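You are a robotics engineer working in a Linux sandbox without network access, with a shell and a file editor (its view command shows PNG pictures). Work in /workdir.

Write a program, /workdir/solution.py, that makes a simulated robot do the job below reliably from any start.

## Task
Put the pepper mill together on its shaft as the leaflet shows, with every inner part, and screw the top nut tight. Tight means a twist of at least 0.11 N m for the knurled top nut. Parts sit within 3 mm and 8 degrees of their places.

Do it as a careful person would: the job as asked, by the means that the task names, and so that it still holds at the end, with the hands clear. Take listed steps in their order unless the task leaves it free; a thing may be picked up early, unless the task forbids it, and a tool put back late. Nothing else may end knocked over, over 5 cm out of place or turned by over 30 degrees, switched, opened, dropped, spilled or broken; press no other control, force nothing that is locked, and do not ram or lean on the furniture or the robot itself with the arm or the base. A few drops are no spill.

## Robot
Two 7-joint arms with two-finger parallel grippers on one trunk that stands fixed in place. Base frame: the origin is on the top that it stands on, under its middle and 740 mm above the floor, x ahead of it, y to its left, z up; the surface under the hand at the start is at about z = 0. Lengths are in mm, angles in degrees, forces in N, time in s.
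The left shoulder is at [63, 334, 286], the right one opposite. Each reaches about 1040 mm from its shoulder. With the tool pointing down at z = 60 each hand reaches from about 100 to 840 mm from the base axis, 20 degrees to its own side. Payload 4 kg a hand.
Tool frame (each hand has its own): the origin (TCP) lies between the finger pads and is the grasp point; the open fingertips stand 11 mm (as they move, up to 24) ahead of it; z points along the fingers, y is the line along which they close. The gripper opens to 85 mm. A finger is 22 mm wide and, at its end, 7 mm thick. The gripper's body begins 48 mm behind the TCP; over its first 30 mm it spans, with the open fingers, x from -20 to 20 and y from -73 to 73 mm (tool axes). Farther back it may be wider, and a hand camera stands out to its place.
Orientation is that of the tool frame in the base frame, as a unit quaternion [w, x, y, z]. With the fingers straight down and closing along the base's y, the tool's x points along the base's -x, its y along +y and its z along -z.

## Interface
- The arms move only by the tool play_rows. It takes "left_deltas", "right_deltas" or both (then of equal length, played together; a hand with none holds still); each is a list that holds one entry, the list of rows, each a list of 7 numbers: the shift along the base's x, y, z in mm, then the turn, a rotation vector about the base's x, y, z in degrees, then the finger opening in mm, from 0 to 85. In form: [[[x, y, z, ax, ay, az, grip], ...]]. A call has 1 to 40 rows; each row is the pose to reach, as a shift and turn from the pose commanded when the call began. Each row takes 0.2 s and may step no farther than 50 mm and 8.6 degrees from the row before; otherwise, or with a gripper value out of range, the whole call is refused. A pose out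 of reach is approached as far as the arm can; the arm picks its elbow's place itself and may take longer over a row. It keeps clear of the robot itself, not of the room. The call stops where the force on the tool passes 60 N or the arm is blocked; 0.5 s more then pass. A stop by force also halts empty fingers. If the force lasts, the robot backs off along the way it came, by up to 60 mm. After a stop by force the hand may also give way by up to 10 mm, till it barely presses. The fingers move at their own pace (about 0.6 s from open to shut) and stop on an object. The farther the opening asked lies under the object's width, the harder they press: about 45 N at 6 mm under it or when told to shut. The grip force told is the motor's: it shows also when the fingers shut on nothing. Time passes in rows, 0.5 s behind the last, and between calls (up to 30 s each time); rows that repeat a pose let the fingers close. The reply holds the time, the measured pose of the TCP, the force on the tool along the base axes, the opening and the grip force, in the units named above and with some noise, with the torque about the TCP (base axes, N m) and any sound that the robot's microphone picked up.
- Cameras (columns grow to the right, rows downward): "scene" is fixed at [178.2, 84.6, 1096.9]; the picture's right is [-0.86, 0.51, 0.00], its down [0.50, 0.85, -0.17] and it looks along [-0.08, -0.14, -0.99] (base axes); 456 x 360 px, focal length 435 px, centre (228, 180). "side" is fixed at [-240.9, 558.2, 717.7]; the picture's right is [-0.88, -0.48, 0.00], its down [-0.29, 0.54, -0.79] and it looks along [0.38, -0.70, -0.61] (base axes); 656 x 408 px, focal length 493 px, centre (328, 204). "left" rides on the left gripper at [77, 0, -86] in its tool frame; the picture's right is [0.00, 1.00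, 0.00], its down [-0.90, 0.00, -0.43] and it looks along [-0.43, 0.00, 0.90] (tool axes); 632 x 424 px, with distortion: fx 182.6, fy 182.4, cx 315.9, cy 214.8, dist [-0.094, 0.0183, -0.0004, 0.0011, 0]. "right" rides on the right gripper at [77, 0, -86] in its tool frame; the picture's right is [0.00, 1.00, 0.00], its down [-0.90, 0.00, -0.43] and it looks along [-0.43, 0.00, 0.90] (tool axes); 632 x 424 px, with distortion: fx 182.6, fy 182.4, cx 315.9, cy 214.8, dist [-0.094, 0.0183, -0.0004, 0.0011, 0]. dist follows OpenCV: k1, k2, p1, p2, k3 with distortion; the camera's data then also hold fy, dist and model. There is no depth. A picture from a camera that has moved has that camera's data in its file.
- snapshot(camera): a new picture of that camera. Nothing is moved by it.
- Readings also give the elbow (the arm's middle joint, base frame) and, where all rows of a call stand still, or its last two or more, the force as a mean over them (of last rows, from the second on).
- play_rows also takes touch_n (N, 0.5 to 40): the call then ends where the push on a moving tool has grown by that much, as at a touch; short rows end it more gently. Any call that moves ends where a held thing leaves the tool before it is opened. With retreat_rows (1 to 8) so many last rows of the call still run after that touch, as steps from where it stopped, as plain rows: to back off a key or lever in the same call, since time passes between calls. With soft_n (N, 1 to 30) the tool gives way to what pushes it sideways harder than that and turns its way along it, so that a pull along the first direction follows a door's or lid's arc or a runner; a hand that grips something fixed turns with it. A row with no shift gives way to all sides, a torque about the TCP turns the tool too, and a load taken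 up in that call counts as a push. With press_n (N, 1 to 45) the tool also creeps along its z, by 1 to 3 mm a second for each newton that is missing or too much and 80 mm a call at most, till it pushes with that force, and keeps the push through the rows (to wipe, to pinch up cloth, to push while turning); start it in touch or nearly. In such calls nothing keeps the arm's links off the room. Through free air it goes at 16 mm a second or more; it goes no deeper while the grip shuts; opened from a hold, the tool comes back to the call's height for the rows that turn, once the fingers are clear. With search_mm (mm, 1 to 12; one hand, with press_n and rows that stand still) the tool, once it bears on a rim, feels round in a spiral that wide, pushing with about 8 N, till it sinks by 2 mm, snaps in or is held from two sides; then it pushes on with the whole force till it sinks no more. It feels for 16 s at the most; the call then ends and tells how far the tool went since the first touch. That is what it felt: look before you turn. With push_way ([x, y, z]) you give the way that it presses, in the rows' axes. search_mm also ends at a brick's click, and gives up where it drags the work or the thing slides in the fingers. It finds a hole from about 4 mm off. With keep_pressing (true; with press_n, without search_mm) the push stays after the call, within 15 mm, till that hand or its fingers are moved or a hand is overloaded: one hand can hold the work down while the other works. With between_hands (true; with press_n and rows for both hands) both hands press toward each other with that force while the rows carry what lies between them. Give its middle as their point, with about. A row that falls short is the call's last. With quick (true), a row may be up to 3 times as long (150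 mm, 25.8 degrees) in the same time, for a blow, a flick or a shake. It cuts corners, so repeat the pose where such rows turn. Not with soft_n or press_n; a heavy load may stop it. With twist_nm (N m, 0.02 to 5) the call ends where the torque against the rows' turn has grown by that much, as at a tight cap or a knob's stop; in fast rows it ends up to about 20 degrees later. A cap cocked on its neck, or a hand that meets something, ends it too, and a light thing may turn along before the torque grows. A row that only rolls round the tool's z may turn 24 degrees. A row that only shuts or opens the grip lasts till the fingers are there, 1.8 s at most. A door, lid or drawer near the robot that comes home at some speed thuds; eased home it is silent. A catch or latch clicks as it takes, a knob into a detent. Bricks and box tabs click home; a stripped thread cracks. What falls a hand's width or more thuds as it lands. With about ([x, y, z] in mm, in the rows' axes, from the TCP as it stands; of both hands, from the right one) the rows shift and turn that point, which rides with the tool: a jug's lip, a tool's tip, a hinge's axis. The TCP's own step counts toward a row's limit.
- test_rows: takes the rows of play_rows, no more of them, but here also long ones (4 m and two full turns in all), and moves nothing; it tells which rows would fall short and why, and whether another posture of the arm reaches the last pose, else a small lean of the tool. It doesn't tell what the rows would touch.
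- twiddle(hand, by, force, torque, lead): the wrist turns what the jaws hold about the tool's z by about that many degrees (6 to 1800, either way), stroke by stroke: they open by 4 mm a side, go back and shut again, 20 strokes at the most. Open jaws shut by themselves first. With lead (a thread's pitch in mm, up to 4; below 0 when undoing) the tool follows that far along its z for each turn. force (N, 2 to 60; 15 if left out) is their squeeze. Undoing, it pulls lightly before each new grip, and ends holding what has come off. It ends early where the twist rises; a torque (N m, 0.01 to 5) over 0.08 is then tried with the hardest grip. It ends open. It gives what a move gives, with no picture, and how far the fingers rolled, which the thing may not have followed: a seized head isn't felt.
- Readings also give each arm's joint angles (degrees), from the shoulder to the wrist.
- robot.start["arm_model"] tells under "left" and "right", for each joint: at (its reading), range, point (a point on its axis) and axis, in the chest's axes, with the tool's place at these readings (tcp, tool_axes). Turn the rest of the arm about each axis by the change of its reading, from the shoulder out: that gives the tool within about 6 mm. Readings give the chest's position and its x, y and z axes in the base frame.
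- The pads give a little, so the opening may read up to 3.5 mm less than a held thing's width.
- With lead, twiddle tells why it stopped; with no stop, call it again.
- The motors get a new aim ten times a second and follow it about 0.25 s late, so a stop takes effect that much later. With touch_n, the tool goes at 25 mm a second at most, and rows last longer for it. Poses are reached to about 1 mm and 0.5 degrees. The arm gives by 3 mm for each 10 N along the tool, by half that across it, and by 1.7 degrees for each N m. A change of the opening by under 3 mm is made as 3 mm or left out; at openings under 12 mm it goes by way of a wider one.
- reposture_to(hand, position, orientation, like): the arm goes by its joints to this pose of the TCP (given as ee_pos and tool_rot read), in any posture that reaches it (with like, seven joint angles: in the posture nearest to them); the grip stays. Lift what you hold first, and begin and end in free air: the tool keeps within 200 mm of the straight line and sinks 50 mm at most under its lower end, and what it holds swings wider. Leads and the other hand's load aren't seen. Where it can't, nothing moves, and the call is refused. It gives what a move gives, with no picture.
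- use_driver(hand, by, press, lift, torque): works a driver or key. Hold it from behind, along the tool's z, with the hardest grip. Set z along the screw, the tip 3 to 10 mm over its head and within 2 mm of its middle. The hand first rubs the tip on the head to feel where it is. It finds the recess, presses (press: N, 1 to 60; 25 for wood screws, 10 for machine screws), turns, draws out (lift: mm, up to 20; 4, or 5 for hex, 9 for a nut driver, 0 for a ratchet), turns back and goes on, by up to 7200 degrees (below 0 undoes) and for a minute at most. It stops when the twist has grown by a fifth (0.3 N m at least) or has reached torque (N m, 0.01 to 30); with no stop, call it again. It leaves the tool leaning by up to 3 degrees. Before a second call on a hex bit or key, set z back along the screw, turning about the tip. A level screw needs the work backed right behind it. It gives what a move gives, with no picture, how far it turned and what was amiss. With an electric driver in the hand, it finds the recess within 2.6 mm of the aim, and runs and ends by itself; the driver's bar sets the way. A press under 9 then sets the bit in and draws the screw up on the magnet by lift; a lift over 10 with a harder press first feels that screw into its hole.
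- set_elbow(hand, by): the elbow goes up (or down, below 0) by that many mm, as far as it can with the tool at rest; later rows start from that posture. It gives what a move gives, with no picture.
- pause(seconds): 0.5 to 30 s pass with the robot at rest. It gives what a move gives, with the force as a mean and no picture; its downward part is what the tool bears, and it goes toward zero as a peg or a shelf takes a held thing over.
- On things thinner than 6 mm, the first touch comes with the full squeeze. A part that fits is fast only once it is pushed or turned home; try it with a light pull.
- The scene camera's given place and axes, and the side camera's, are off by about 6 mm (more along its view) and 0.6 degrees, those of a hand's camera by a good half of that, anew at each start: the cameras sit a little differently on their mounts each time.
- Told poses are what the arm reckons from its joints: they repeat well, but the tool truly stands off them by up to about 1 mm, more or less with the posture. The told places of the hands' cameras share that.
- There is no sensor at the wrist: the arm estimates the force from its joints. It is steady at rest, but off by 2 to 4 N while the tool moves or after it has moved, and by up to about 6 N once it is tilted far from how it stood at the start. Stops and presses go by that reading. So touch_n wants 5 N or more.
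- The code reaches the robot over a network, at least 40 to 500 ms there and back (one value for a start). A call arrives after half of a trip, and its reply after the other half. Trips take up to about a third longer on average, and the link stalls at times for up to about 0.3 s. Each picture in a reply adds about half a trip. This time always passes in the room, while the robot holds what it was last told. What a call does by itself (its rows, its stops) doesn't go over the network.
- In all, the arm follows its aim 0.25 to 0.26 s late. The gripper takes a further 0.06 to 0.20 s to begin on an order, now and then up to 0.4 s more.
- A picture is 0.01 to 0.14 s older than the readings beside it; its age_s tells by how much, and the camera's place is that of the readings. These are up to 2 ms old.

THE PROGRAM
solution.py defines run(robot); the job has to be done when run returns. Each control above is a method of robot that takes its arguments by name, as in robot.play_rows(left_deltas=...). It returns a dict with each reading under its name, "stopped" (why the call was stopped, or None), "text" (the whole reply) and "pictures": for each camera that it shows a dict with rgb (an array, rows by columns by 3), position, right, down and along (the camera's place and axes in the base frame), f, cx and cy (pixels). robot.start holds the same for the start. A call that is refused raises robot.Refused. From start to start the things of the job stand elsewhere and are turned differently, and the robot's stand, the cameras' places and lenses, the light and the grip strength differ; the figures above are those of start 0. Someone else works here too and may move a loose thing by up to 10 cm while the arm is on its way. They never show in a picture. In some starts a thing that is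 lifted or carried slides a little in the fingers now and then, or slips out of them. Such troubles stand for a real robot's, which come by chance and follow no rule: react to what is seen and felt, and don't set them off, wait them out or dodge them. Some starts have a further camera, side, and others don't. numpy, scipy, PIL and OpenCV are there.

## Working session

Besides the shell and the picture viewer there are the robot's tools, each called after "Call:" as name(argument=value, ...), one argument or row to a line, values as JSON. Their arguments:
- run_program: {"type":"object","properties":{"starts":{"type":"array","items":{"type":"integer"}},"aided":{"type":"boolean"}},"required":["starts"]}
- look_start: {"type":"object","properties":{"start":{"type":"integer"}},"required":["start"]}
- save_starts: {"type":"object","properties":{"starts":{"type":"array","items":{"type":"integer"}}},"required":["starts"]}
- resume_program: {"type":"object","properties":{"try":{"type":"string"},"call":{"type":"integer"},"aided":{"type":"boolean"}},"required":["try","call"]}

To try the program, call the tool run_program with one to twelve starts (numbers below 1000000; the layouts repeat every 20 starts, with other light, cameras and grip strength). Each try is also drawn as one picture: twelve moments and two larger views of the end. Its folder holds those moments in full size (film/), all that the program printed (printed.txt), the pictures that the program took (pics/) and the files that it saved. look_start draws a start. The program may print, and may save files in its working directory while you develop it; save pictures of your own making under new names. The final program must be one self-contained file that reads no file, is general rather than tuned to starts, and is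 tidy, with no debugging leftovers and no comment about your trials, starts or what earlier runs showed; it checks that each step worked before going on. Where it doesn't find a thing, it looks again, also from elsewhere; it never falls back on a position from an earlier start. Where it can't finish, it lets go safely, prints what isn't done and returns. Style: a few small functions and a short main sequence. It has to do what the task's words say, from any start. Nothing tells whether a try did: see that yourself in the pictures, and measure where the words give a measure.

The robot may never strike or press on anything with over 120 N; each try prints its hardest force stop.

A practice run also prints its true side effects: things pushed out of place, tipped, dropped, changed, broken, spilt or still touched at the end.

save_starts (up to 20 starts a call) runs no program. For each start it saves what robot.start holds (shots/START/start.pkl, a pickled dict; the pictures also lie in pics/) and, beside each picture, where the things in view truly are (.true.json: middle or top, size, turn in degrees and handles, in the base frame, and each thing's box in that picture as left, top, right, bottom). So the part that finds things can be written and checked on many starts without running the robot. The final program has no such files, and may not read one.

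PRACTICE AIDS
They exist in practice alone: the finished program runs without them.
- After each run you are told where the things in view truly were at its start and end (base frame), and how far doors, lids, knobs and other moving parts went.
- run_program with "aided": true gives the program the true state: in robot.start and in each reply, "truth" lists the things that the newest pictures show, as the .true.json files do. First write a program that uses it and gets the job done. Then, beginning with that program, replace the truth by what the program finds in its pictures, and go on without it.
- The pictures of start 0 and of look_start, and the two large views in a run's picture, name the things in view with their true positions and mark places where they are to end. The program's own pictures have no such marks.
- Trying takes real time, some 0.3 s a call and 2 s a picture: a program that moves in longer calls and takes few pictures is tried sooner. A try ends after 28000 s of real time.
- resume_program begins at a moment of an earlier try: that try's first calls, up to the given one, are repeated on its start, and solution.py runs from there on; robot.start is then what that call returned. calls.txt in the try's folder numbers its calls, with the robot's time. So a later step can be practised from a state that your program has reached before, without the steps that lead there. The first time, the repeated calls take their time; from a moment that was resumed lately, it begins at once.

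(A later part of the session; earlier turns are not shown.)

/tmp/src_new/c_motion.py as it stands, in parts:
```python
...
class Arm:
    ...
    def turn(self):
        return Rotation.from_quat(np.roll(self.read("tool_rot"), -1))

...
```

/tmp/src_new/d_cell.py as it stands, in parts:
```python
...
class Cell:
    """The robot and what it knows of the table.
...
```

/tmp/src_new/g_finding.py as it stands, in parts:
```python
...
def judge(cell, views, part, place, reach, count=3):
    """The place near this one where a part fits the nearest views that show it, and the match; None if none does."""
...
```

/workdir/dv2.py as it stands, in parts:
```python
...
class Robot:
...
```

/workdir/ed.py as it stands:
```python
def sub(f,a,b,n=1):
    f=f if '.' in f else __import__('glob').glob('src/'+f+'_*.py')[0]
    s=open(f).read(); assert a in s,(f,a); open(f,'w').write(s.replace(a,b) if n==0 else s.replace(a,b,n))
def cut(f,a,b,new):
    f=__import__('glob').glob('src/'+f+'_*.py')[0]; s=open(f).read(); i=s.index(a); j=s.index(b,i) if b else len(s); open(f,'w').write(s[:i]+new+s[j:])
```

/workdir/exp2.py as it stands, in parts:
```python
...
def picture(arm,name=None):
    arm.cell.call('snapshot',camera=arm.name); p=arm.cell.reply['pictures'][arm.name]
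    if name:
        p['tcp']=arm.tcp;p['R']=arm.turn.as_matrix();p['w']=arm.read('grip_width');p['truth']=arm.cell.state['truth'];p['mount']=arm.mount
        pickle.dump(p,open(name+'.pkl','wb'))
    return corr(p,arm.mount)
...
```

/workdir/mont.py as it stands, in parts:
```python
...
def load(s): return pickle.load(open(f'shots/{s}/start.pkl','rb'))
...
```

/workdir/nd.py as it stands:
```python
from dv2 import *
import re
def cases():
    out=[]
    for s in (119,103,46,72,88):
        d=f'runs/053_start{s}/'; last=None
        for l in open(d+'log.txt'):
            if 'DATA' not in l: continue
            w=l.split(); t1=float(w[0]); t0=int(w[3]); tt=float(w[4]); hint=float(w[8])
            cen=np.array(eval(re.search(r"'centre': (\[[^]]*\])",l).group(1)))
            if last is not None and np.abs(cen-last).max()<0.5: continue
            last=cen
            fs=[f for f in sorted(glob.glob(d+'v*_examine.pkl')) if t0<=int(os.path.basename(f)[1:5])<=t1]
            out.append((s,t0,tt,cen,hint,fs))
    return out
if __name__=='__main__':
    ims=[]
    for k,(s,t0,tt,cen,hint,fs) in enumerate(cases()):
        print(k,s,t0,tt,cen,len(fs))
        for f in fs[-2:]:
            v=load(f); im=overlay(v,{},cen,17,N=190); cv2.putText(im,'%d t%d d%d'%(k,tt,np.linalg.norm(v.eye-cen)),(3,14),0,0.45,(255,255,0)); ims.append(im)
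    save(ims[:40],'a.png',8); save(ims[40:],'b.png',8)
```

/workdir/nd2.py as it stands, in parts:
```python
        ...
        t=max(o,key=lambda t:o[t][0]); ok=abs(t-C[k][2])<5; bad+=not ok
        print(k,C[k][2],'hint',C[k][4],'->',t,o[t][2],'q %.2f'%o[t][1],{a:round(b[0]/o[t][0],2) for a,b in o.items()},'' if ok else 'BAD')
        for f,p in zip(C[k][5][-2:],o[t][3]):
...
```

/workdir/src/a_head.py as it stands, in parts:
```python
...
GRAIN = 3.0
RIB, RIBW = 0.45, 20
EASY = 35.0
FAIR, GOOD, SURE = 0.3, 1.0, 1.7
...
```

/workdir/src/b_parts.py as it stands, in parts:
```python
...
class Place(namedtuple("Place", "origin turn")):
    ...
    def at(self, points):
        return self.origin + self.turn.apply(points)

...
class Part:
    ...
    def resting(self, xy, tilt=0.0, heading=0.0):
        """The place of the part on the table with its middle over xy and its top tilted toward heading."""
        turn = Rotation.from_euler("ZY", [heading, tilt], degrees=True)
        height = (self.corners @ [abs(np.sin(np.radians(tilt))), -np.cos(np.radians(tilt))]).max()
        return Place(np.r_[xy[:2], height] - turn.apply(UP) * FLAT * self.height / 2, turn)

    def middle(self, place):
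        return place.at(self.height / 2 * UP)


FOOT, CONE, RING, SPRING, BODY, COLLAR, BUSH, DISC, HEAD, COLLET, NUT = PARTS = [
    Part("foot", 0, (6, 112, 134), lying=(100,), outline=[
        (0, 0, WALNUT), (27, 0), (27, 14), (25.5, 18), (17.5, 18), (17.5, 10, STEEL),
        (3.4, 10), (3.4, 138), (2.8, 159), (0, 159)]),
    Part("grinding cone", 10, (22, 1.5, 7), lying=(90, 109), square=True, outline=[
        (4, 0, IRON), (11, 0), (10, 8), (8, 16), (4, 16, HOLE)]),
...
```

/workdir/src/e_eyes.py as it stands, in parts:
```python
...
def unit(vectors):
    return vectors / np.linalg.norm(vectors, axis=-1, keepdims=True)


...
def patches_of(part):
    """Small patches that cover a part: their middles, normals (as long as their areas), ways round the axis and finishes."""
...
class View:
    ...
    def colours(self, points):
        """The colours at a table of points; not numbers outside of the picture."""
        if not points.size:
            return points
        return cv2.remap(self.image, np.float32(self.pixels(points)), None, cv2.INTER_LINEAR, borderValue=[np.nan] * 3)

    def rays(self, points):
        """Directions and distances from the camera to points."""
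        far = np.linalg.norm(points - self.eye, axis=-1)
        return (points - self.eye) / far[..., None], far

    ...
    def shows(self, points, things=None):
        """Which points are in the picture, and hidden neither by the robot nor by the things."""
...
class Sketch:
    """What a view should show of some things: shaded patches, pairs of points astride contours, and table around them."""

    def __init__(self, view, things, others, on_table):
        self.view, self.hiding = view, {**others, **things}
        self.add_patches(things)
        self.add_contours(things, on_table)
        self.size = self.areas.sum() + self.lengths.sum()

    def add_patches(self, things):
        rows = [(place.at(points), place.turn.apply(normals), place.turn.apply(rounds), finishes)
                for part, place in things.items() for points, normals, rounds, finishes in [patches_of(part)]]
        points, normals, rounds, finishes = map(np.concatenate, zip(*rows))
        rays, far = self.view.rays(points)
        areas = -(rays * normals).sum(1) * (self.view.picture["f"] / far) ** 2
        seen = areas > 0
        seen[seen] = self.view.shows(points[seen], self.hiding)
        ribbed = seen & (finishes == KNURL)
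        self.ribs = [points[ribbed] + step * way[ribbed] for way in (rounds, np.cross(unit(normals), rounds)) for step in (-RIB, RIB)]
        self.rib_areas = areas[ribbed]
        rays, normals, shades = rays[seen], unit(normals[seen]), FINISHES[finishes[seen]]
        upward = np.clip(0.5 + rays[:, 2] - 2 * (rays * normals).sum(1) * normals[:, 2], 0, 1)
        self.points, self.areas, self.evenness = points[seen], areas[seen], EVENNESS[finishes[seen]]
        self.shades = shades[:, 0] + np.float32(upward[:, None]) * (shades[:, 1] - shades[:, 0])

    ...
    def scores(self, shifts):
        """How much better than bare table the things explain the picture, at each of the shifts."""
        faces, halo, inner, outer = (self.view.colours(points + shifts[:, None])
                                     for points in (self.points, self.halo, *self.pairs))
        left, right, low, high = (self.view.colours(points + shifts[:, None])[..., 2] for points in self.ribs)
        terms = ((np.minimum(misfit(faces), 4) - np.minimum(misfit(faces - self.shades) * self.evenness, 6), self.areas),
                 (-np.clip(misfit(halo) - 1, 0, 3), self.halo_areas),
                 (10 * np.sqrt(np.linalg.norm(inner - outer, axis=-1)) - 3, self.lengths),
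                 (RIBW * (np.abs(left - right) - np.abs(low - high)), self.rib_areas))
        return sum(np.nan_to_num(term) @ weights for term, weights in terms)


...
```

```bash
cd /workdir && python3 - <<'EOF'
from ed import *
sub('nd.py',"            out.append((s,t0,tt,cen,hint,fs))","            fs=[f for f in fs if np.linalg.norm(pickle.load(open(f,'rb'))['picture']['position']-cen)<160]\n            if fs: out.append((s,t0,tt,cen,hint,fs))")
EOF
grep -v follow runs/053_start46/log.txt | sed -n 1,24p | cut -c1-220; time OMP_NUM_THREADS=1 python3 nd2.py
```

```text
  33.5 c10   > reposture_to []
  62.9 c22   > reposture_to []
  76.1 c26   > reposture_to []
  90.8 c32   > reposture_to []
 117.4 c42   > reposture_to []
 117.4 c43 mount [0.86, 0.03, -2.94, -0.14, 0.11, -0.06] 6
 117.4 c43 mount [-0.47, -2.06, -3.9, 0.12, 0.15, 0.0] 6
 117.4 c43 surveyed {'body': [0.5, -0.5], 'foot': [0.0, -1.0], 'head': [0.5, -1.1], 'collar': [0.2, -0.0], 'bush': [-0.7, -0.8], 'ring': [0.1, -0.8], 'disc': [0.3, -0.3], 'cone': [-0.1, -0.9], 'collet': [-0.1, 0.1], 'nut
 117.4 c43 take nut right score 48 lean 30 at [ 283.3 -153.5    0. ] tilt 0 -> put 90 flaw 8.9
 142.3 c45   > reposture_to []
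 157.5 c55   grasp 21 reads 12.9 0.1 False
 157.5 c55 TROUBLE in take : the top nut is not between the fingers
 157.5 c55 T the top nut is not between the fingers
 157.5 c55 search ['top nut'] [ 283.3 -154.     0. ]
 197.2 c69 examine nut [ 238.3 -231.4    0. ] tilt 0 -> (array([ 238.8, -231.6,    9. ]), 0, 0) q 1.22 [nut true [ 239. -231.    9.] z0 tilt 0 yaw -39]
 218.7 c77 examine spring [ 139.2 -177.     6.5] tilt 90 -> None q 1.03 [spring true [ 29. -62.   9.] z0 tilt 0 yaw 99 old]
 273.8 c96 examine spring [ 28.  -62.5   0. ] tilt 0 -> (array([ 29.2, -62.8,   9. ]), 0, 0) q 0.25 [spring true [ 29. -62.   9.] z0 tilt 0 yaw 99]
 273.8 c96 found [('nut', 0, '[nut true [ 239. -231.    9.] z0 tilt 0 yaw -39]')]
 273.8 c96 DATA 157 0 0 0 hint 0 got (0, 0) {'name': 'knurled top nut', 'centre': [239.0, -231.0, 9.0], 'size': [21.0, 21.0, 18.0], 'yaw': -39.0, 'tilt': 0, 'foot_top_z': [0.0, 18.0], 't': 273.8}
 273.8 c96 take nut right score 48 lean 30 at [ 239. -231.    0.] tilt 0 -> put 90 flaw 8.9
 295.2 c107   grasp 21 reads 20.7 39.0 True
 295.2 c107   carry from level 0
 298.3 c108   carry by route
 303.6 c110   > reposture_to []multiprocessing.pool.RemoteTraceback: 
"""
Traceback (most recent call last):
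  File "/workdir/nd2.py", line 11, in ev
    b=max((tr(h) for h in (range(0,360,20) if t%180 else [0])),key=lambda x:x[0])
  File "/workdir/nd2.py", line 11, in <genexpr>
    b=max((tr(h) for h in (range(0,360,20) if t%180 else [0])),key=lambda x:x[0])
           ~~^^^
  File "/workdir/nd2.py", line 10, in tr
    return np.mean([x[1].score for x in r]),np.mean([x[1].quality for x in r]),h,[x[0] for x in r]
                    ^^^^^^^^^^
AttributeError: 'NoneType' object has no attribute 'score'
"""

The above exception was the direct cause of the following exception:

Traceback (most recent call last):
  File "/workdir/nd2.py", line 17, in <module>
    R=Pool(os.cpu_count()).map(ev,range(len(C))); ims=[]; bad=0
AttributeError: 'NoneType' object has no attribute 'score'

real	0m40.627s
user	1m17.573s
sys	0m0.375s
```

```bash
cd /workdir && python3 - <<'EOF'
from ed import *
sub('nd2.py',"            return np.mean([x[1].score for x in r]),np.mean([x[1].quality for x in r]),h,[x[0] for x in r]","            g=[x for x in r if x[1]]\n            if not g: return -1e9,0,h,[x[0] for x in r]\n            return np.mean([x[1].score for x in g]),np.mean([x[1].quality for x in g]),h,[x[0] for x in r]")
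EOF
time OMP_NUM_THREADS=1 python3 nd2.py
```

```text
0 90.0 hint -60.0 -> 90 292 q 4.47 {0: np.float64(0.46), 180: np.float64(0.35), 90: np.float64(1.0), 122: np.float64(0.79), 149: np.float64(0.53)} 
1 0.0 hint -109.0 -> 90 117 q 2.28 {0: np.float64(0.81), 180: np.float64(0.38), 90: np.float64(1.0), 122: np.float64(0.86), 149: np.float64(0.57)} BAD
2 90.0 hint 60.0 -> 90 57 q 4.41 {0: np.float64(0.42), 180: np.float64(0.31), 90: np.float64(1.0), 122: np.float64(0.73), 149: np.float64(0.58)} 
3 90.0 hint -90.0 -> 90 269 q 4.71 {0: np.float64(0.45), 180: np.float64(0.33), 90: np.float64(1.0), 122: np.float64(0.81), 149: np.float64(0.58)} 
4 90.0 hint -90.0 -> 90 271 q 4.72 {0: np.float64(0.43), 180: np.float64(0.32), 90: np.float64(1.0), 122: np.float64(0.85), 149: np.float64(0.61)} 
5 88.0 hint -90.0 -> 90 268 q 4.66 {0: np.float64(0.43), 180: np.float64(0.36), 90: np.float64(1.0), 122: np.float64(0.79), 149: np.float64(0.57)} 
6 90.0 hint -90.0 -> 90 269 q 4.69 {0: np.float64(0.43), 180: np.float64(0.35), 90: np.float64(1.0), 122: np.float64(0.81), 149: np.float64(0.53)} 
7 90.0 hint -75.0 -> 90 280 q 4.37 {0: np.float64(0.44), 180: np.float64(0.31), 90: np.float64(1.0), 122: np.float64(0.79), 149: np.float64(0.52)} 
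8 0.0 hint 0.0 -> 90 123 q 2.29 {0: np.float64(0.92), 180: np.float64(0.79), 90: np.float64(1.0), 122: np.float64(0.97), 149: np.float64(0.81)} BAD
9 0.0 hint 120.0 -> 90 240 q 2.18 {0: np.float64(0.96), 180: np.float64(0.45), 90: np.float64(1.0), 122: np.float64(0.88), 149: np.float64(0.69)} BAD
10 149.0 hint 15.0 -> 180 0 q 1.81 {0: np.float64(0.69), 180: np.float64(1.0), 90: np.float64(0.94), 122: np.float64(0.86), 149: np.float64(0.9)} BAD
11 122.0 hint -165.0 -> 122 252 q 2.54 {0: np.float64(0.74), 180: np.float64(0.42), 90: np.float64(1.0), 122: np.float64(1.0), 149: np.float64(0.66)} 
12 88.0 hint -105.0 -> 90 291 q 4.08 {0: np.float64(0.54), 180: np.float64(0.42), 90: np.float64(1.0), 122: np.float64(0.84), 149: np.float64(0.61)} 
13 90.0 hint -105.0 -> 90 348 q 4.03 {0: np.float64(0.53), 180: np.float64(0.45), 90: np.float64(1.0), 122: np.float64(0.79), 149: np.float64(0.66)} 
14 149.0 hint 15.0 -> 90 220 q 1.93 {0: np.float64(0.74), 180: np.float64(0.66), 90: np.float64(1.0), 122: np.float64(0.98), 149: np.float64(0.93)} BAD
15 90.0 hint -165.0 -> 90 168 q 3.81 {0: np.float64(0.57), 180: np.float64(0.35), 90: np.float64(1.0), 122: np.float64(0.85), 149: np.float64(0.56)} 
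16 149.0 hint 150.0 -> 149 135 q 1.90 {0: np.float64(0.64), 180: np.float64(0.88), 90: np.float64(0.85), 122: np.float64(0.91), 149: np.float64(1.0)} 
17 0.0 hint 0.0 -> 0 0 q 0.00 {0: 1.0, 180: 1.0, 90: 1.0, 122: 1.0, 149: 1.0} 
18 90.0 hint -60.0 -> 90 297 q 3.99 {0: np.float64(0.45), 180: np.float64(0.31), 90: np.float64(1.0), 122: np.float64(0.79), 149: np.float64(0.47)} 
19 90.0 hint -90.0 -> 90 272 q 3.94 {0: np.float64(0.49), 180: np.float64(0.38), 90: np.float64(1.0), 122: np.float64(0.8), 149: np.float64(0.5)} 
20 0.0 hint 152.0 -> 90 123 q 1.90 {0: np.float64(0.9), 180: np.float64(0.37), 90: np.float64(1.0), 122: np.float64(0.92), 149: np.float64(0.54)} BAD
21 180.0 hint -60.0 -> 149 180 q 1.65 {0: np.float64(0.54), 180: np.float64(0.8), 90: np.float64(0.73), 122: np.float64(0.9), 149: np.float64(1.0)} BAD
22 90.0 hint -165.0 -> 90 195 q 4.03 {0: np.float64(0.45), 180: np.float64(0.32), 90: np.float64(1.0), 122: np.float64(0.8), 149: np.float64(0.5)} 
23 90.0 hint 105.0 -> 90 103 q 3.67 {0: np.float64(0.41), 180: np.float64(0.26), 90: np.float64(1.0), 122: np.float64(0.75), 149: np.float64(0.49)} 
24 90.0 hint -60.0 -> 90 283 q 3.74 {0: np.float64(0.54), 180: np.float64(0.35), 90: np.float64(1.0), 122: np.float64(0.86), 149: np.float64(0.6)} 
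25 88.0 hint 150.0 -> 90 148 q 3.79 {0: np.float64(0.39), 180: np.float64(0.2), 90: np.float64(1.0), 122: np.float64(0.76), 149: np.float64(0.5)} 
26 149.0 hint -121.0 -> 149 100 q 1.77 {0: np.float64(0.71), 180: np.float64(0.76), 90: np.float64(0.9), 122: np.float64(0.68), 149: np.float64(1.0)} 
27 180.0 hint -49.0 -> 149 120 q 1.41 {0: np.float64(0.8), 180: np.float64(0.91), 90: np.float64(0.89), 122: np.float64(0.81), 149: np.float64(1.0)} BAD
28 149.0 hint 59.0 -> 90 135 q 2.03 {0: np.float64(0.84), 180: np.float64(0.71), 90: np.float64(1.0), 122: np.float64(0.99), 149: np.float64(0.83)} BAD
29 90.0 hint 150.0 -> 90 109 q 3.26 {0: np.float64(0.58), 180: np.float64(0.41), 90: np.float64(1.0), 122: np.float64(0.76), 149: np.float64(0.55)} 
30 90.0 hint 90.0 -> 90 91 q 3.66 {0: np.float64(0.5), 180: np.float64(0.32), 90: np.float64(1.0), 122: np.float64(0.79), 149: np.float64(0.56)} 
31 90.0 hint 120.0 -> 90 120 q 3.80 {0: np.float64(0.48), 180: np.float64(0.37), 90: np.float64(1.0), 122: np.float64(0.82), 149: np.float64(0.57)} 
32 90.0 hint 120.0 -> 90 120 q 3.84 {0: np.float64(0.48), 180: np.float64(0.34), 90: np.float64(1.0), 122: np.float64(0.8), 149: np.float64(0.56)} 
33 90.0 hint 121.0 -> 90 57 q 3.77 {0: np.float64(0.48), 180: np.float64(0.31), 90: np.float64(1.0), 122: np.float64(0.76), 149: np.float64(0.52)} 
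bad 9
real	0m47.490s
user	1m23.039s
sys	0m0.755s
```

```bash
cd /workdir && cat > nd3.py <<'EOF'
# cache per hypothesis: base score and raw rib samples
from nd import *
import dv2
from multiprocessing import Pool
C=cases(); cell=Cell(Robot(119)); cell.fallen={NUT}
dv2.RIBW=0
def ev(k):
    s,t0,tt,cen,hint,fs=C[k]; vs=[load(f) for f in fs[-2:]]; out=[]
    for t in (0,180,*NUT.lying):
        for h in (range(0,360,15) if t%180 else [0]):
            rows=[]
            for v in vs:
                p,m=judge(cell,[v],NUT,NUT.resting(cen+[1.5,-1,0],t,h),6)
                if not m: continue
                pts,nr,rd,fin=patches_of(NUT); pts,nr,rd=p.at(pts),p.turn.apply(nr),p.turn.apply(rd)
                rays,far=v.rays(pts); ar=-(rays*nr).sum(1)*(v.picture['f']/far)**2; seen=ar>0; seen[seen]=v.shows(pts[seen],{NUT:p})
                al=np.cross(unit(nr),rd); D=np.array([-1.35,-.9,-.45,0,.45,.9,1.35])
                S=[v.colours(pts[seen]+D[:,None,None]*w[seen])[...,2] for w in (rd,al)]
                rows.append(dict(base=m.score,size=m.score/m.quality,S=np.array(S),ar=ar[seen],cos=-(rays*unit(nr)).sum(1)[seen],fin=fin[seen],z=patches_of(NUT)[0][seen,2],org=NUT.middle(p)))
            if rows: out.append((t,h,rows))
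    return out
if __name__=='__main__':
    R=Pool(2).map(ev,range(len(C))); pickle.dump([(c[2],r) for c,r in zip(C,R) if r],open('nd3.pkl','wb'))
EOF
time OMP_NUM_THREADS=1 python3 nd3.py
cat > nd4.py <<'EOF'
import pickle,numpy as np
D=pickle.load(open('nd3.pkl','rb')); KN,ST,HO=6,5,9
def test(name,f,verbose=False):
    ms=[];conf=[]
    for tt,H in D:
        sc={}
        for t,h,rows in H: sc[t]=max(sc.get(t,-1e9),np.mean([r['base']+f(r) for r in rows]))
        T=min(sc,key=lambda t:abs(t-tt)); size=np.mean([r['size'] for r in H[0][2]])
        rival=max((t for t in sc if t!=T),key=sc.get); m=(sc[T]-sc[rival])/size
        m0=(sc[T]-(sc[0] if T else sc[rival]))/size
        ms.append((T,rival,m,m0))
    print(name,' | '.join('%d: '%T+' '.join('%.2f%s'%(m,'' if m>0 else '(%d)'%r) for t,r,m,m0 in sorted([x for x in ms if x[0]==T],key=lambda x:x[2])[:4]) for T in (0,90,122,149,180)),'| vs0 %.2f'%min(x[3] for x in ms if x[0]))
def d1(S): return np.abs(S[:,4]-S[:,2])
def d2(S): return np.abs(S[:,5]+S[:,1]-2*S[:,3])/2
def d2s(S): return np.abs(S[:,4]+S[:,2]-2*S[:,3])
def d3(S): return np.abs(S[:,6]-3*S[:,4]+3*S[:,2]-S[:,0])/4
if __name__=='__main__':
    test('none',lambda r:0)
    for dn,d in (('d1',d1),('d2',d2),('d2s',d2s),('d3',d3)):
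        for cap in (9,0.1):
            for c0,sm in ((0,0),(0.01,0),(0,1)):
              for W in (20,50):
                def f(r):
                    a,b=np.minimum(d(r['S']),cap); x=np.nan_to_num(a-b)
                    return W*((x-c0)*r['ar']*(r['fin']==KN)-sm*np.nan_to_num(np.maximum(a,b))*r['ar']*(r['fin']==ST)).sum()
                test(f'{dn} cap{cap} c{c0} sm{sm} W{W}',f)
EOF
python3 nd4.py
```

```text
none 0: -0.16(149) 0.06 0.17 0.19 | 90: -0.23(149) -0.20(149) -0.14(149) -0.10(149) | 122: -0.02(0) | 149: 0.43 0.49 0.53 0.53 | 180: 0.56 0.90 | vs0 -0.06
d1 cap9 c0 sm0 W20 0: -0.25(90) -0.10(90) -0.04(90) 0.01 | 90: 0.83 0.85 0.86 0.88 | 122: -0.51(90) | 149: -0.51(90) -0.31(90) -0.14(90) -0.02(122) | 180: -0.27(0) -0.24(122) | vs0 -0.34
d1 cap9 c0 sm0 W50 0: -0.95(90) -0.67(90) -0.60(90) -0.35(90) | 90: 0.73 0.76 1.18 1.25 | 122: -1.29(90) | 149: -2.01(122) -1.32(90) -1.22(90) -0.69(90) | 180: -2.92(122) -2.70(122) | vs0 -2.86
d1 cap9 c0.01 sm0 W20 0: -0.12(90) 0.03 0.09 0.16 | 90: 0.81 0.89 0.89 0.93 | 122: -0.55(90) | 149: -0.57(90) -0.39(90) -0.20(90) -0.01(122) | 180: -0.45(0) -0.26(122) | vs0 -0.52
d1 cap9 c0.01 sm0 W50 0: -0.60(90) -0.35(90) -0.20(90) 0.02 | 90: 0.87 0.90 1.25 1.35 | 122: -1.37(90) | 149: -2.00(122) -1.52(90) -1.34(90) -0.87(90) | 180: -3.32(0) -2.74(122) | vs0 -3.32
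d1 cap9 c0 sm1 W20 0: -2.79(90) -2.53(90) -2.51(90) -2.49(90) | 90: 0.10 0.26 0.27 0.28 | 122: 0.21 | 149: -0.19(180) -0.16(122) -0.04(122) -0.01(122) | 180: -0.25(149) -0.18(122) | vs0 3.24
d1 cap9 c0 sm1 W50 0: -7.30(122) -6.90(90) -6.68(90) -6.61(90) | 90: -0.83(122) -0.55(122) -0.35(122) -0.26(122) | 122: 0.48 | 149: -1.99(122) -0.61(90) -0.59(122) -0.44(122) | 180: -2.55(122) -2.46(122) | vs0 7.32
d1 cap0.1 c0 sm0 W20 0: 0.00 0.04 0.18 0.24 | 90: 0.11 0.12 0.17 0.23 | 122: 0.07 | 149: 0.45 0.48 0.51 0.54 | 180: 0.50 0.82 | vs0 0.07
d1 cap0.1 c0 sm0 W50 0: -0.09(90) 0.02 0.04 0.19 | 90: 0.38 0.49 0.58 0.59 | 122: 0.01 | 149: 0.41 0.47 0.48 0.56 | 180: 0.41 0.57 | vs0 0.21
d1 cap0.1 c0.01 sm0 W20 0: 0.16 0.16 0.28 0.36 | 90: -0.01(0) 0.11 0.15 0.16 | 122: -0.10(0) | 149: 0.32 0.36 0.48 0.52 | 180: 0.50 0.82 | vs0 -0.10
d1 cap0.1 c0.01 sm0 W50 0: 0.26 0.35 0.35 0.56 | 90: 0.03 0.26 0.27 0.33 | 122: -0.21(0) | 149: 0.00 0.11 0.46 0.49 | 180: 0.40 0.57 | vs0 -0.21
d1 cap0.1 c0 sm1 W20 0: -1.29(149) -1.06(180) -0.94(90) -0.92(90) | 90: -0.41(149) -0.25(149) -0.20(149) -0.10(149) | 122: 0.29 | 149: 0.48 0.51 0.54 0.65 | 180: 0.50 0.82 | vs0 1.12
d1 cap0.1 c0 sm1 W50 0: -2.99(149) -2.89(90) -2.77(149) -2.71(90) | 90: -0.34(149) -0.27(149) -0.22(122) -0.20(149) | 122: 0.52 | 149: 0.47 0.48 0.63 0.64 | 180: 0.41 0.59 | vs0 2.94
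d2 cap9 c0 sm0 W20 0: 0.01 0.12 0.13 0.14 | 90: 0.36 0.61 0.64 0.90 | 122: 0.22 | 149: 0.06 0.15 0.26 0.29 | 180: 0.57 0.89 | vs0 0.29
d2 cap9 c0 sm0 W50 0: -0.07(90) -0.06(90) -0.06(90) 0.06 | 90: 0.57 0.80 1.05 1.12 | 122: 0.37 | 149: -0.65(122) -0.44(90) -0.35(122) -0.16(122) | 180: -0.55(149) 0.46 | vs0 -0.02
d2 cap9 c0.01 sm0 W20 0: 0.13 0.25 0.25 0.25 | 90: 0.34 0.65 0.68 0.94 | 122: 0.19 | 149: 0.06 0.09 0.11 0.26 | 180: 0.57 0.89 | vs0 0.11
d2 cap9 c0.01 sm0 W50 0: 0.21 0.23 0.25 0.33 | 90: 0.54 0.90 1.17 1.22 | 122: 0.28 | 149: -0.65(122) -0.62(90) -0.39(122) -0.16(122) | 180: -0.55(149) 0.44 | vs0 -0.47
d2 cap9 c0 sm1 W20 0: -1.32(149) -1.28(149) -1.24(90) -1.18(122) | 90: 0.13 0.21 0.46 0.47 | 122: 0.56 | 149: 0.06 0.26 0.35 0.44 | 180: 0.57 0.89 | vs0 2.77
d2 cap9 c0 sm1 W50 0: -3.64(122) -3.62(122) -3.57(90) -3.30(122) | 90: -0.28(122) -0.10(122) 0.27 0.38 | 122: 1.21 | 149: -0.64(122) -0.22(122) -0.20(122) -0.00(180) | 180: -0.54(149) 0.50 | vs0 5.64
d2 cap0.1 c0 sm0 W20 0: 0.06 0.07 0.22 0.23 | 90: 0.37 0.37 0.40 0.40 | 122: 0.19 | 149: 0.45 0.51 0.51 0.57 | 180: 0.62 0.84 | vs0 0.33
d2 cap0.1 c0 sm0 W50 0: 0.03 0.13 0.20 0.20 | 90: 0.62 0.70 0.75 0.77 | 122: 0.30 | 149: 0.39 0.48 0.54 0.62 | 180: 0.71 0.76 | vs0 0.54
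d2 cap0.1 c0.01 sm0 W20 0: 0.18 0.26 0.32 0.35 | 90: 0.23 0.24 0.27 0.35 | 122: 0.16 | 149: 0.35 0.39 0.45 0.51 | 180: 0.62 0.85 | vs0 0.16
d2 cap0.1 c0.01 sm0 W50 0: 0.36 0.45 0.47 0.48 | 90: 0.58 0.60 0.77 0.79 | 122: 0.20 | 149: 0.09 0.18 0.39 0.48 | 180: 0.70 0.77 | vs0 0.09
d2 cap0.1 c0 sm1 W20 0: -0.97(149) -0.77(149) -0.72(90) -0.59(90) | 90: 0.04 0.05 0.13 0.16 | 122: 0.38 | 149: 0.45 0.51 0.63 0.66 | 180: 0.62 0.84 | vs0 1.40
d2 cap0.1 c0 sm1 W50 0: -2.22(149) -2.18(90) -2.17(90) -1.88(90) | 90: -0.14(122) 0.07 0.13 0.16 | 122: 0.77 | 149: 0.39 0.48 0.62 0.79 | 180: 0.71 0.76 | vs0 3.35
d2s cap9 c0 sm0 W20 0: 0.07 0.18 0.30 0.34 | 90: 0.30 0.39 0.40 0.47 | 122: 0.31 | 149: -0.04(180) 0.41 0.63 0.75 | 180: 0.37 0.38 | vs0 0.78
d2s cap9 c0 sm0 W50 0: 0.03 0.17 0.40 0.45 | 90: -0.47(122) 0.17 0.61 0.63 | 122: 0.59 | 149: -0.22(180) 0.40 0.53 0.53 | 180: -0.63(149) 0.08 | vs0 1.26
d2s cap9 c0.01 sm0 W20 0: 0.20 0.29 0.40 0.47 | 90: 0.35 0.43 0.44 0.46 | 122: 0.28 | 149: -0.04(180) 0.42 0.60 0.64 | 180: 0.37 0.38 | vs0 0.60
d2s cap9 c0.01 sm0 W50 0: 0.36 0.43 0.71 0.77 | 90: -0.35(122) 0.26 0.69 0.73 | 122: 0.50 | 149: -0.22(180) 0.39 0.51 0.54 | 180: -0.63(149) 0.08 | vs0 0.81
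d2s cap9 c0 sm1 W20 0: -1.12(149) -0.96(149) -0.75(90) -0.73(122) | 90: -0.02(122) -0.01(122) 0.01 0.21 | 122: 0.77 | 149: -0.04(180) 0.41 0.62 0.74 | 180: 0.37 0.38 | vs0 2.58
d2s cap9 c0 sm1 W50 0: -3.31(122) -2.50(122) -2.41(122) -2.32(90) | 90: -1.24(122) -0.84(122) -0.53(122) 0.01 | 122: 1.73 | 149: -0.22(180) 0.47 0.53 0.53 | 180: -0.63(149) 0.08 | vs0 6.40
d2s cap0.1 c0 sm0 W20 0: 0.04 0.11 0.30 0.32 | 90: 0.30 0.32 0.38 0.39 | 122: 0.37 | 149: 0.39 0.46 0.66 0.68 | 180: 0.60 0.88 | vs0 0.36
d2s cap0.1 c0 sm0 W50 0: 0.12 0.24 0.41 0.42 | 90: 0.48 0.64 0.71 0.74 | 122: 0.73 | 149: 0.24 0.36 0.66 0.86 | 180: 0.67 0.85 | vs0 0.81
d2s cap0.1 c0.01 sm0 W20 0: 0.23 0.24 0.40 0.43 | 90: 0.22 0.26 0.26 0.27 | 122: 0.28 | 149: 0.39 0.47 0.55 0.55 | 180: 0.60 0.88 | vs0 0.22
d2s cap0.1 c0.01 sm0 W50 0: 0.45 0.57 0.67 0.69 | 90: 0.44 0.52 0.71 0.72 | 122: 0.64 | 149: 0.24 0.37 0.59 0.59 | 180: 0.66 0.86 | vs0 0.52
d2s cap0.1 c0 sm1 W20 0: -0.86(149) -0.74(149) -0.45(90) -0.37(122) | 90: -0.08(149) 0.06 0.09 0.14 | 122: 0.52 | 149: 0.39 0.46 0.68 0.72 | 180: 0.60 0.88 | vs0 1.29
d2s cap0.1 c0 sm1 W50 0: -2.16(149) -2.02(149) -1.57(149) -1.41(122) | 90: -0.05(122) -0.04(122) -0.01(122) 0.05 | 122: 1.00 | 149: 0.24 0.36 0.66 0.84 | 180: 0.67 0.85 | vs0 3.13
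d3 cap9 c0 sm0 W20 0: 0.05 0.09 0.15 0.21 | 90: 0.49 0.65 0.68 0.73 | 122: 0.04 | 149: 0.26 0.38 0.39 0.45 | 180: 0.59 0.59 | vs0 0.57
d3 cap9 c0 sm0 W50 0: -0.11(90) -0.00(90) 0.04 0.07 | 90: 0.51 0.89 0.95 0.99 | 122: -0.06(90) | 149: -0.31(122) -0.13(122) 0.13 0.21 | 180: -0.35(122) -0.33(149) | vs0 -0.08
d3 cap9 c0.01 sm0 W20 0: 0.17 0.23 0.27 0.35 | 90: 0.47 0.69 0.73 0.78 | 122: -0.00(90) | 149: 0.26 0.32 0.38 0.39 | 180: 0.59 0.59 | vs0 0.39
d3 cap9 c0.01 sm0 W50 0: 0.19 0.34 0.39 0.44 | 90: 0.60 0.85 1.06 1.07 | 122: -0.17(90) | 149: -0.32(122) -0.13(122) 0.07 0.11 | 180: -0.53(0) -0.39(122) | vs0 -0.53
d3 cap9 c0 sm1 W20 0: -1.19(90) -1.09(149) -0.91(90) -0.86(122) | 90: 0.30 0.35 0.37 0.39 | 122: 0.42 | 149: 0.26 0.39 0.52 0.54 | 180: 0.59 0.59 | vs0 2.73
d3 cap9 c0 sm1 W50 0: -3.28(90) -2.77(122) -2.70(122) -2.69(90) | 90: -0.15(122) 0.09 0.14 0.29 | 122: 0.90 | 149: -0.27(122) -0.12(122) 0.16 0.43 | 180: -0.33(149) -0.26(122) | vs0 6.30
d3 cap0.1 c0 sm0 W20 0: 0.08 0.08 0.27 0.29 | 90: 0.31 0.44 0.45 0.45 | 122: 0.18 | 149: 0.43 0.47 0.53 0.61 | 180: 0.58 0.88 | vs0 0.25
d3 cap0.1 c0 sm0 W50 0: 0.12 0.16 0.30 0.31 | 90: 0.45 0.49 0.68 0.73 | 122: 0.26 | 149: 0.35 0.38 0.55 0.62 | 180: 0.58 0.67 | vs0 0.62
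d3 cap0.1 c0.01 sm0 W20 0: 0.20 0.26 0.37 0.41 | 90: 0.26 0.32 0.33 0.35 | 122: 0.08 | 149: 0.38 0.43 0.43 0.48 | 180: 0.57 0.88 | vs0 0.08
d3 cap0.1 c0.01 sm0 W50 0: 0.42 0.50 0.57 0.63 | 90: 0.41 0.61 0.80 0.81 | 122: 0.17 | 149: 0.16 0.28 0.35 0.39 | 180: 0.57 0.68 | vs0 0.16
d3 cap0.1 c0 sm1 W20 0: -0.84(149) -0.67(90) -0.54(90) -0.48(122) | 90: 0.12 0.18 0.20 0.26 | 122: 0.36 | 149: 0.43 0.47 0.64 0.66 | 180: 0.58 0.88 | vs0 1.37
d3 cap0.1 c0 sm1 W50 0: -1.98(90) -1.93(90) -1.74(90) -1.67(122) | 90: -0.16(122) 0.05 0.10 0.20 | 122: 0.71 | 149: 0.35 0.38 0.55 0.81 | 180: 0.58 0.67 | vs0 3.27
real	0m49.908s
user	1m29.248s
sys	0m0.660s
```

```bash
cd /workdir && cat > t.py <<'EOF'
from nd4 import *
for cap in (0.1,0.15):
  for k in (1,1.25,1.5,2):
    for W in (35,50):
        def f(r):
            a,b=np.minimum(d2s(r['S']),cap); x=np.nan_to_num(a-k*b)
            return W*(x*r['ar']*(r['fin']==KN)).sum()
        test(f'cap{cap} k{k} W{W}',f)
EOF
python3 t.py; cat dat.py; grep -l "examine nut" runs/*/log.txt | tr '\n' ' '; grep -h "examine nut" runs/0[2-5]*/log.txt | grep -v "^$" | wc -l
```

```text
cap0.1 k1 W35 0: 0.12 0.18 0.36 0.36 | 90: 0.40 0.57 0.59 0.66 | 122: 0.55 | 149: 0.32 0.41 0.67 0.79 | 180: 0.64 0.86 | vs0 0.59
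cap0.1 k1 W50 0: 0.12 0.24 0.41 0.42 | 90: 0.48 0.64 0.71 0.74 | 122: 0.73 | 149: 0.24 0.36 0.66 0.86 | 180: 0.67 0.85 | vs0 0.81
cap0.1 k1.25 W35 0: 0.40 0.49 0.57 0.61 | 90: 0.26 0.37 0.43 0.44 | 122: 0.49 | 149: 0.31 0.39 0.45 0.52 | 180: 0.65 0.87 | vs0 0.26
cap0.1 k1.25 W50 0: 0.53 0.62 0.71 0.76 | 90: 0.33 0.45 0.58 0.63 | 122: 0.70 | 149: 0.23 0.36 0.41 0.51 | 180: 0.69 0.80 | vs0 0.33
cap0.1 k1.5 W35 0: 0.69 0.71 0.78 0.85 | 90: -0.07(0) 0.08 0.13 0.15 | 122: 0.17 | 149: 0.01 0.15 0.31 0.37 | 180: 0.67 0.79 | vs0 -0.07
cap0.1 k1.5 W50 0: 0.93 0.94 1.00 1.11 | 90: -0.14(0) 0.13 0.14 0.22 | 122: 0.25 | 149: -0.22(0) -0.01(0) 0.23 0.38 | 180: 0.38 0.50 | vs0 -0.22
cap0.1 k2 W35 0: 1.14 1.20 1.26 1.33 | 90: -0.73(0) -0.48(0) -0.45(0) -0.43(0) | 122: -0.47(0) | 149: -0.88(0) -0.59(0) -0.17(0) -0.11(0) | 180: -0.37(0) -0.18(0) | vs0 -0.88
cap0.1 k2 W50 0: 1.54 1.60 1.75 1.80 | 90: -1.09(0) -0.73(0) -0.65(0) -0.59(0) | 122: -0.66(0) | 149: -1.47(0) -1.07(0) -0.75(0) -0.72(0) | 180: -1.13(0) -0.88(0) | vs0 -1.47
cap0.15 k1 W35 0: 0.11 0.28 0.36 0.37 | 90: 0.47 0.65 0.69 0.72 | 122: 0.66 | 149: 0.22 0.35 0.59 0.83 | 180: 0.76 0.80 | vs0 1.02
cap0.15 k1 W50 0: 0.12 0.33 0.40 0.42 | 90: 0.58 0.69 0.76 0.76 | 122: 0.89 | 149: 0.11 0.35 0.55 0.98 | 180: 0.71 0.84 | vs0 1.24
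cap0.15 k1.25 W35 0: 0.45 0.53 0.64 0.64 | 90: 0.45 0.68 0.75 0.79 | 122: 0.65 | 149: 0.20 0.35 0.52 0.56 | 180: 0.76 0.80 | vs0 0.52
cap0.15 k1.25 W50 0: 0.60 0.68 0.80 0.82 | 90: 0.54 0.73 0.93 0.94 | 122: 0.88 | 149: 0.09 0.36 0.50 0.55 | 180: 0.62 0.90 | vs0 0.55
cap0.15 k1.5 W35 0: 0.78 0.79 0.88 0.93 | 90: 0.27 0.42 0.60 0.60 | 122: 0.43 | 149: -0.00(0) 0.12 0.18 0.36 | 180: 0.66 0.71 | vs0 -0.00
cap0.15 k1.5 W50 0: 1.04 1.08 1.14 1.22 | 90: 0.35 0.51 0.76 0.81 | 122: 0.62 | 149: -0.20(0) -0.05(0) 0.08 0.37 | 180: 0.34 0.44 | vs0 -0.20
cap0.15 k2 W35 0: 1.28 1.35 1.46 1.49 | 90: -0.54(0) -0.13(0) -0.09(0) -0.05(0) | 122: -0.33(0) | 149: -1.04(0) -0.78(0) -0.47(0) -0.38(0) | 180: -0.70(0) -0.45(0) | vs0 -1.04
cap0.15 k2 W50 0: 1.75 1.82 2.02 2.04 | 90: -0.81(0) -0.23(0) -0.10(0) -0.08(0) | 122: -0.47(0) | 149: -1.69(0) -1.34(0) -1.19(0) -1.02(0) | 180: -1.61(0) -1.27(0) | vs0 -1.69
from dv2 import *
import re
def sets(runs):
    out=[]
    for run in runs:
        fs=sorted(glob.glob(f'runs/{run}/v*_views.pkl')); last=0
        for l in open(f'runs/{run}/log.txt'):
            m=re.match(r' *([\d.]+) c\d+ DATA \[(\w+) true \[([^\]]*)\] z\S+ tilt (\d+) yaw (\S+?)( old)?\](?: axis (.*))?',l)
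            if m:
                t=float(m[1]); part=[p for p in PARTS if p.name.endswith(m[2])][0]
                F=[f for f in fs if last<int(os.path.basename(f)[1:5])<=t][-3:]; last=t
                if not m[6]: out.append((run,t,part,np.array(m[3].split(),float),int(m[4]),m[7] and np.array(eval(m[7])),F))
    return out
R22=['022_start23','022_start26','022_start35','022_start31']
runs/023_start25/log.txt runs/033_start11/log.txt runs/035_start41/log.txt runs/035_start48/log.txt runs/035_start56/log.txt runs/037_start61/log.txt runs/040_start87/log.txt runs/040_start91/log.txt runs/050_start103/log.txt runs/053_start103/log.txt runs/053_start119/log.txt runs/053_start46/log.txt runs/053_start72/log.txt runs/053_start88/log.txt 62
```

```bash
cd /workdir && python3 - <<'EOF'
from ed import *
sub('a','RIB, RIBW = 0.45, 20\n','')
cut('e','        ribbed = seen & (finishes == KNURL)','        rays, normals, shades','''        ribbed = seen & (finishes == KNURL)
        self.ribs, self.rib_areas = points[ribbed], areas[ribbed]
        self.rib_steps = [0.45 * way[ribbed] for way in (rounds, np.cross(unit(normals), rounds))]
''')
sub('e','''        left, right, low, high = (self.view.colours(points + shifts[:, None])[..., 2] for points in self.ribs)
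''','''        across, along = (self.view.ripple(self.ribs + shifts[:, None], steps) for steps in self.rib_steps)
''')
sub('e','(RIBW * (np.abs(left - right) - np.abs(low - high)), self.rib_areas))','(35 * across - 42 * along, self.rib_areas))')
sub('e','''    def rays(self, points):''','''    def ripple(self, points, steps):
        """How much the brightness at points differs from that a step to either side."""
        before, here, after = (self.colours(points + k * steps)[..., 2] for k in (-1, 0, 1))
        return np.minimum(np.abs(before + after - 2 * here), 0.15)

    def rays(self, points):''')
sub('e','''    """What a view should show of some things: shaded patches, pairs of points astride contours, and table around them."""''','''    """What a view should show of some things: shaded or ribbed patches, contours, and bare table around them."""''')
sub('nd2.py',"{a:round(b[0]/o[t][0],2) for a,b in o.items()}","{a:round(float(b[0]/o[t][0]),2) for a,b in o.items()}")
EOF
time OMP_NUM_THREADS=1 python3 nd2.py; grep -h "examine nut" runs/0[2-5][0-2,4-9]*/log.txt | cut -c1-170 | head -30
```

```text
0 90.0 hint -60.0 -> 90 295 q 3.32 {0: 0.64, 180: 0.29, 90: 1.0, 122: 0.78, 149: 0.47} 
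1 0.0 hint -109.0 -> 0 0 q 2.13 {0: 1.0, 180: 0.6, 90: 0.84, 122: 0.64, 149: 0.7} 
2 90.0 hint 60.0 -> 90 63 q 2.85 {0: 0.67, 180: 0.36, 90: 1.0, 122: 0.71, 149: 0.53} 
3 90.0 hint -90.0 -> 90 271 q 3.36 {0: 0.63, 180: 0.26, 90: 1.0, 122: 0.74, 149: 0.48} 
4 90.0 hint -90.0 -> 90 271 q 3.49 {0: 0.6, 180: 0.32, 90: 1.0, 122: 0.76, 149: 0.46} 
5 88.0 hint -90.0 -> 90 271 q 3.34 {0: 0.61, 180: 0.31, 90: 1.0, 122: 0.7, 149: 0.47} 
6 90.0 hint -90.0 -> 90 268 q 3.41 {0: 0.6, 180: 0.36, 90: 1.0, 122: 0.68, 149: 0.47} 
7 90.0 hint -75.0 -> 90 280 q 3.17 {0: 0.6, 180: 0.31, 90: 1.0, 122: 0.72, 149: 0.45} 
8 0.0 hint 0.0 -> 0 0 q 2.41 {0: 1.0, 180: 0.73, 90: 0.78, 122: 0.81, 149: 0.83} 
9 0.0 hint 120.0 -> 0 0 q 2.36 {0: 1.0, 180: 0.49, 90: 0.79, 122: 0.73, 149: 0.71} 
10 149.0 hint 15.0 -> 149 200 q 2.59 {0: 0.52, 180: 0.9, 90: 0.4, 122: 0.51, 149: 1.0} 
11 122.0 hint -165.0 -> 122 252 q 2.84 {0: 0.69, 180: 0.39, 90: 0.86, 122: 1.0, 149: 0.71} 
12 88.0 hint -105.0 -> 90 291 q 3.51 {0: 0.64, 180: 0.44, 90: 1.0, 122: 0.8, 149: 0.57} 
13 90.0 hint -105.0 -> 90 343 q 3.41 {0: 0.65, 180: 0.45, 90: 1.0, 122: 0.79, 149: 0.56} 
14 149.0 hint 15.0 -> 149 37 q 2.03 {0: 0.62, 180: 0.52, 90: 0.5, 122: 0.59, 149: 1.0} 
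15 90.0 hint -165.0 -> 90 168 q 3.25 {0: 0.66, 180: 0.23, 90: 1.0, 122: 0.88, 149: 0.51} 
16 149.0 hint 150.0 -> 149 132 q 2.62 {0: 0.5, 180: 0.82, 90: 0.41, 122: 0.66, 149: 1.0} 
17 0.0 hint 0.0 -> 0 0 q 0.00 {0: 1.0, 180: 1.0, 90: 1.0, 122: 1.0, 149: 1.0} 
18 90.0 hint -60.0 -> 90 295 q 2.92 {0: 0.62, 180: 0.3, 90: 1.0, 122: 0.78, 149: 0.44} 
19 90.0 hint -90.0 -> 90 271 q 3.15 {0: 0.65, 180: 0.34, 90: 1.0, 122: 0.78, 149: 0.46} 
20 0.0 hint 152.0 -> 0 0 q 1.93 {0: 1.0, 180: 0.42, 90: 0.73, 122: 0.7, 149: 0.5} 
21 180.0 hint -60.0 -> 180 0 q 2.29 {0: 0.41, 180: 1.0, 90: 0.22, 122: 0.36, 149: 0.74} 
22 90.0 hint -165.0 -> 90 192 q 3.03 {0: 0.61, 180: 0.23, 90: 1.0, 122: 0.77, 149: 0.47} 
23 90.0 hint 105.0 -> 90 105 q 2.81 {0: 0.55, 180: 0.19, 90: 1.0, 122: 0.68, 149: 0.44} 
24 90.0 hint -60.0 -> 90 285 q 3.24 {0: 0.63, 180: 0.26, 90: 1.0, 122: 0.79, 149: 0.44} 
25 88.0 hint 150.0 -> 90 148 q 2.97 {0: 0.54, 180: 0.04, 90: 1.0, 122: 0.7, 149: 0.4} 
26 149.0 hint -121.0 -> 149 197 q 2.57 {0: 0.52, 180: 0.88, 90: 0.38, 122: 0.31, 149: 1.0} 
27 180.0 hint -49.0 -> 180 0 q 2.60 {0: 0.48, 180: 1.0, 90: 0.26, 122: 0.34, 149: 0.75} 
28 149.0 hint 59.0 -> 149 71 q 2.26 {0: 0.69, 180: 0.7, 90: 0.53, 122: 0.53, 149: 1.0} 
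29 90.0 hint 150.0 -> 90 109 q 3.29 {0: 0.59, 180: 0.26, 90: 1.0, 122: 0.77, 149: 0.44} 
30 90.0 hint 90.0 -> 90 88 q 3.14 {0: 0.6, 180: 0.23, 90: 1.0, 122: 0.74, 149: 0.45} 
31 90.0 hint 120.0 -> 90 120 q 3.03 {0: 0.61, 180: 0.25, 90: 1.0, 122: 0.73, 149: 0.48} 
32 90.0 hint 120.0 -> 90 123 q 3.03 {0: 0.62, 180: 0.27, 90: 1.0, 122: 0.78, 149: 0.45} 
33 90.0 hint 121.0 -> 90 60 q 3.18 {0: 0.59, 180: 0.22, 90: 1.0, 122: 0.72, 149: 0.45} 
bad 0
1028.5 c437 examine nut [ 266.8 -292.8    0. ] tilt 0 -> (array([ 266.2, -292.8,    9. ]), 0, 0) q 1.01 [nut true [ 267. -292.    9.] z0 tilt 0 yaw 104]
 891.3 c389 examine nut [  98.8 -255.2    0. ] tilt 0 -> (array([  98.8, -255.2,    9. ]), 0, 0) q -0.54 [nut true [ 100. -254.    9.] z0 tilt 0 yaw 49]
 972.2 c418 examine nut [244.7  -0.2   0. ] tilt 0 -> (array([244.6,   0.5,   9. ]), 0, 0) q 1.33 [nut true [245.   1.   9.] z0 tilt 0 yaw 50]
1013.8 c527 examine nut [169.9 -89.3   0. ] tilt 0 -> (array([169.6, -89.1,   9. ]), 0, 0) q 0.78 [nut true [171. -89.   9.] z0 tilt 0 yaw -107]
1081.2 c511 examine nut [  96.1 -191.    10.5] tilt 90 -> (array([  90.9, -185.3,    9. ]), 0, 0) q 1.56 [nut true [  91. -185.    9.] z0 tilt 0 yaw 60]
 157.5 c52 examine nut [148.7 -21.9   0. ] tilt 0 -> (array([149.3, -21.9,   9. ]), 0, 0) q 1.42 [nut true [148. -22.   9.] z0 tilt 0 yaw 57]
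1055.6 c491 examine nut [ 162.6 -433.     0. ] tilt 0 -> (array([ 160.9, -433.5,    9. ]), 0, 0) q 1.28 [nut true [ 162. -434.    9.] z0 tilt 0 yaw -112]
1118.9 c509 examine nut [ 162.5 -433.1    0. ] tilt 0 -> (array([ 161. , -433.7,    9. ]), 0, 0) q 1.18 [nut true [ 162. -434.    9.] z0 tilt 0 yaw -112]
1194.4 c531 examine nut [ 162.9 -432.9    0. ] tilt 0 -> (array([ 161.4, -433.8,    9. ]), 0, 0) q 1.21 [nut true [ 162. -434.    9.] z0 tilt 0 yaw -112]
1266.3 c551 examine nut [ 162.9 -433.1    0. ] tilt 0 -> (array([ 161.3, -433.5,    9. ]), 0, 0) q 1.24 [nut true [ 162. -434.    9.] z0 tilt 0 yaw -112]
1347.0 c573 examine nut [ 163.1 -433.1    0. ] tilt 0 -> (array([ 161.2, -433.8,    9. ]), 0, 0) q 1.23 [nut true [ 162. -434.    9.] z0 tilt 0 yaw -112]
1411.5 c600 examine nut [ 154.5 -119.8    0. ] tilt 0 -> (array([ 153.7, -120.2,    9. ]), 0, 0) q 0.69 [nut true [ 155. -120.    9.] z0 tilt 0 yaw -169]
 838.2 c55 examine nut [240.1  -4.2   0. ] tilt 0 -> (array([239.8,  -5.6,   9. ]), 0, 0) q 1.39 [nut true [240.  -3.   9.] z0 tilt 0 yaw 151]
 943.7 c112 examine nut [252.8 -11.1  10.5] tilt 90 -> (array([245. ,  -7.5,   9. ]), 0, 0) q 1.30 [nut true [245.  -6.   9.] z0 tilt 0 yaw 32]
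real	0m49.602s
user	1m28.078s
sys	0m0.727s
```

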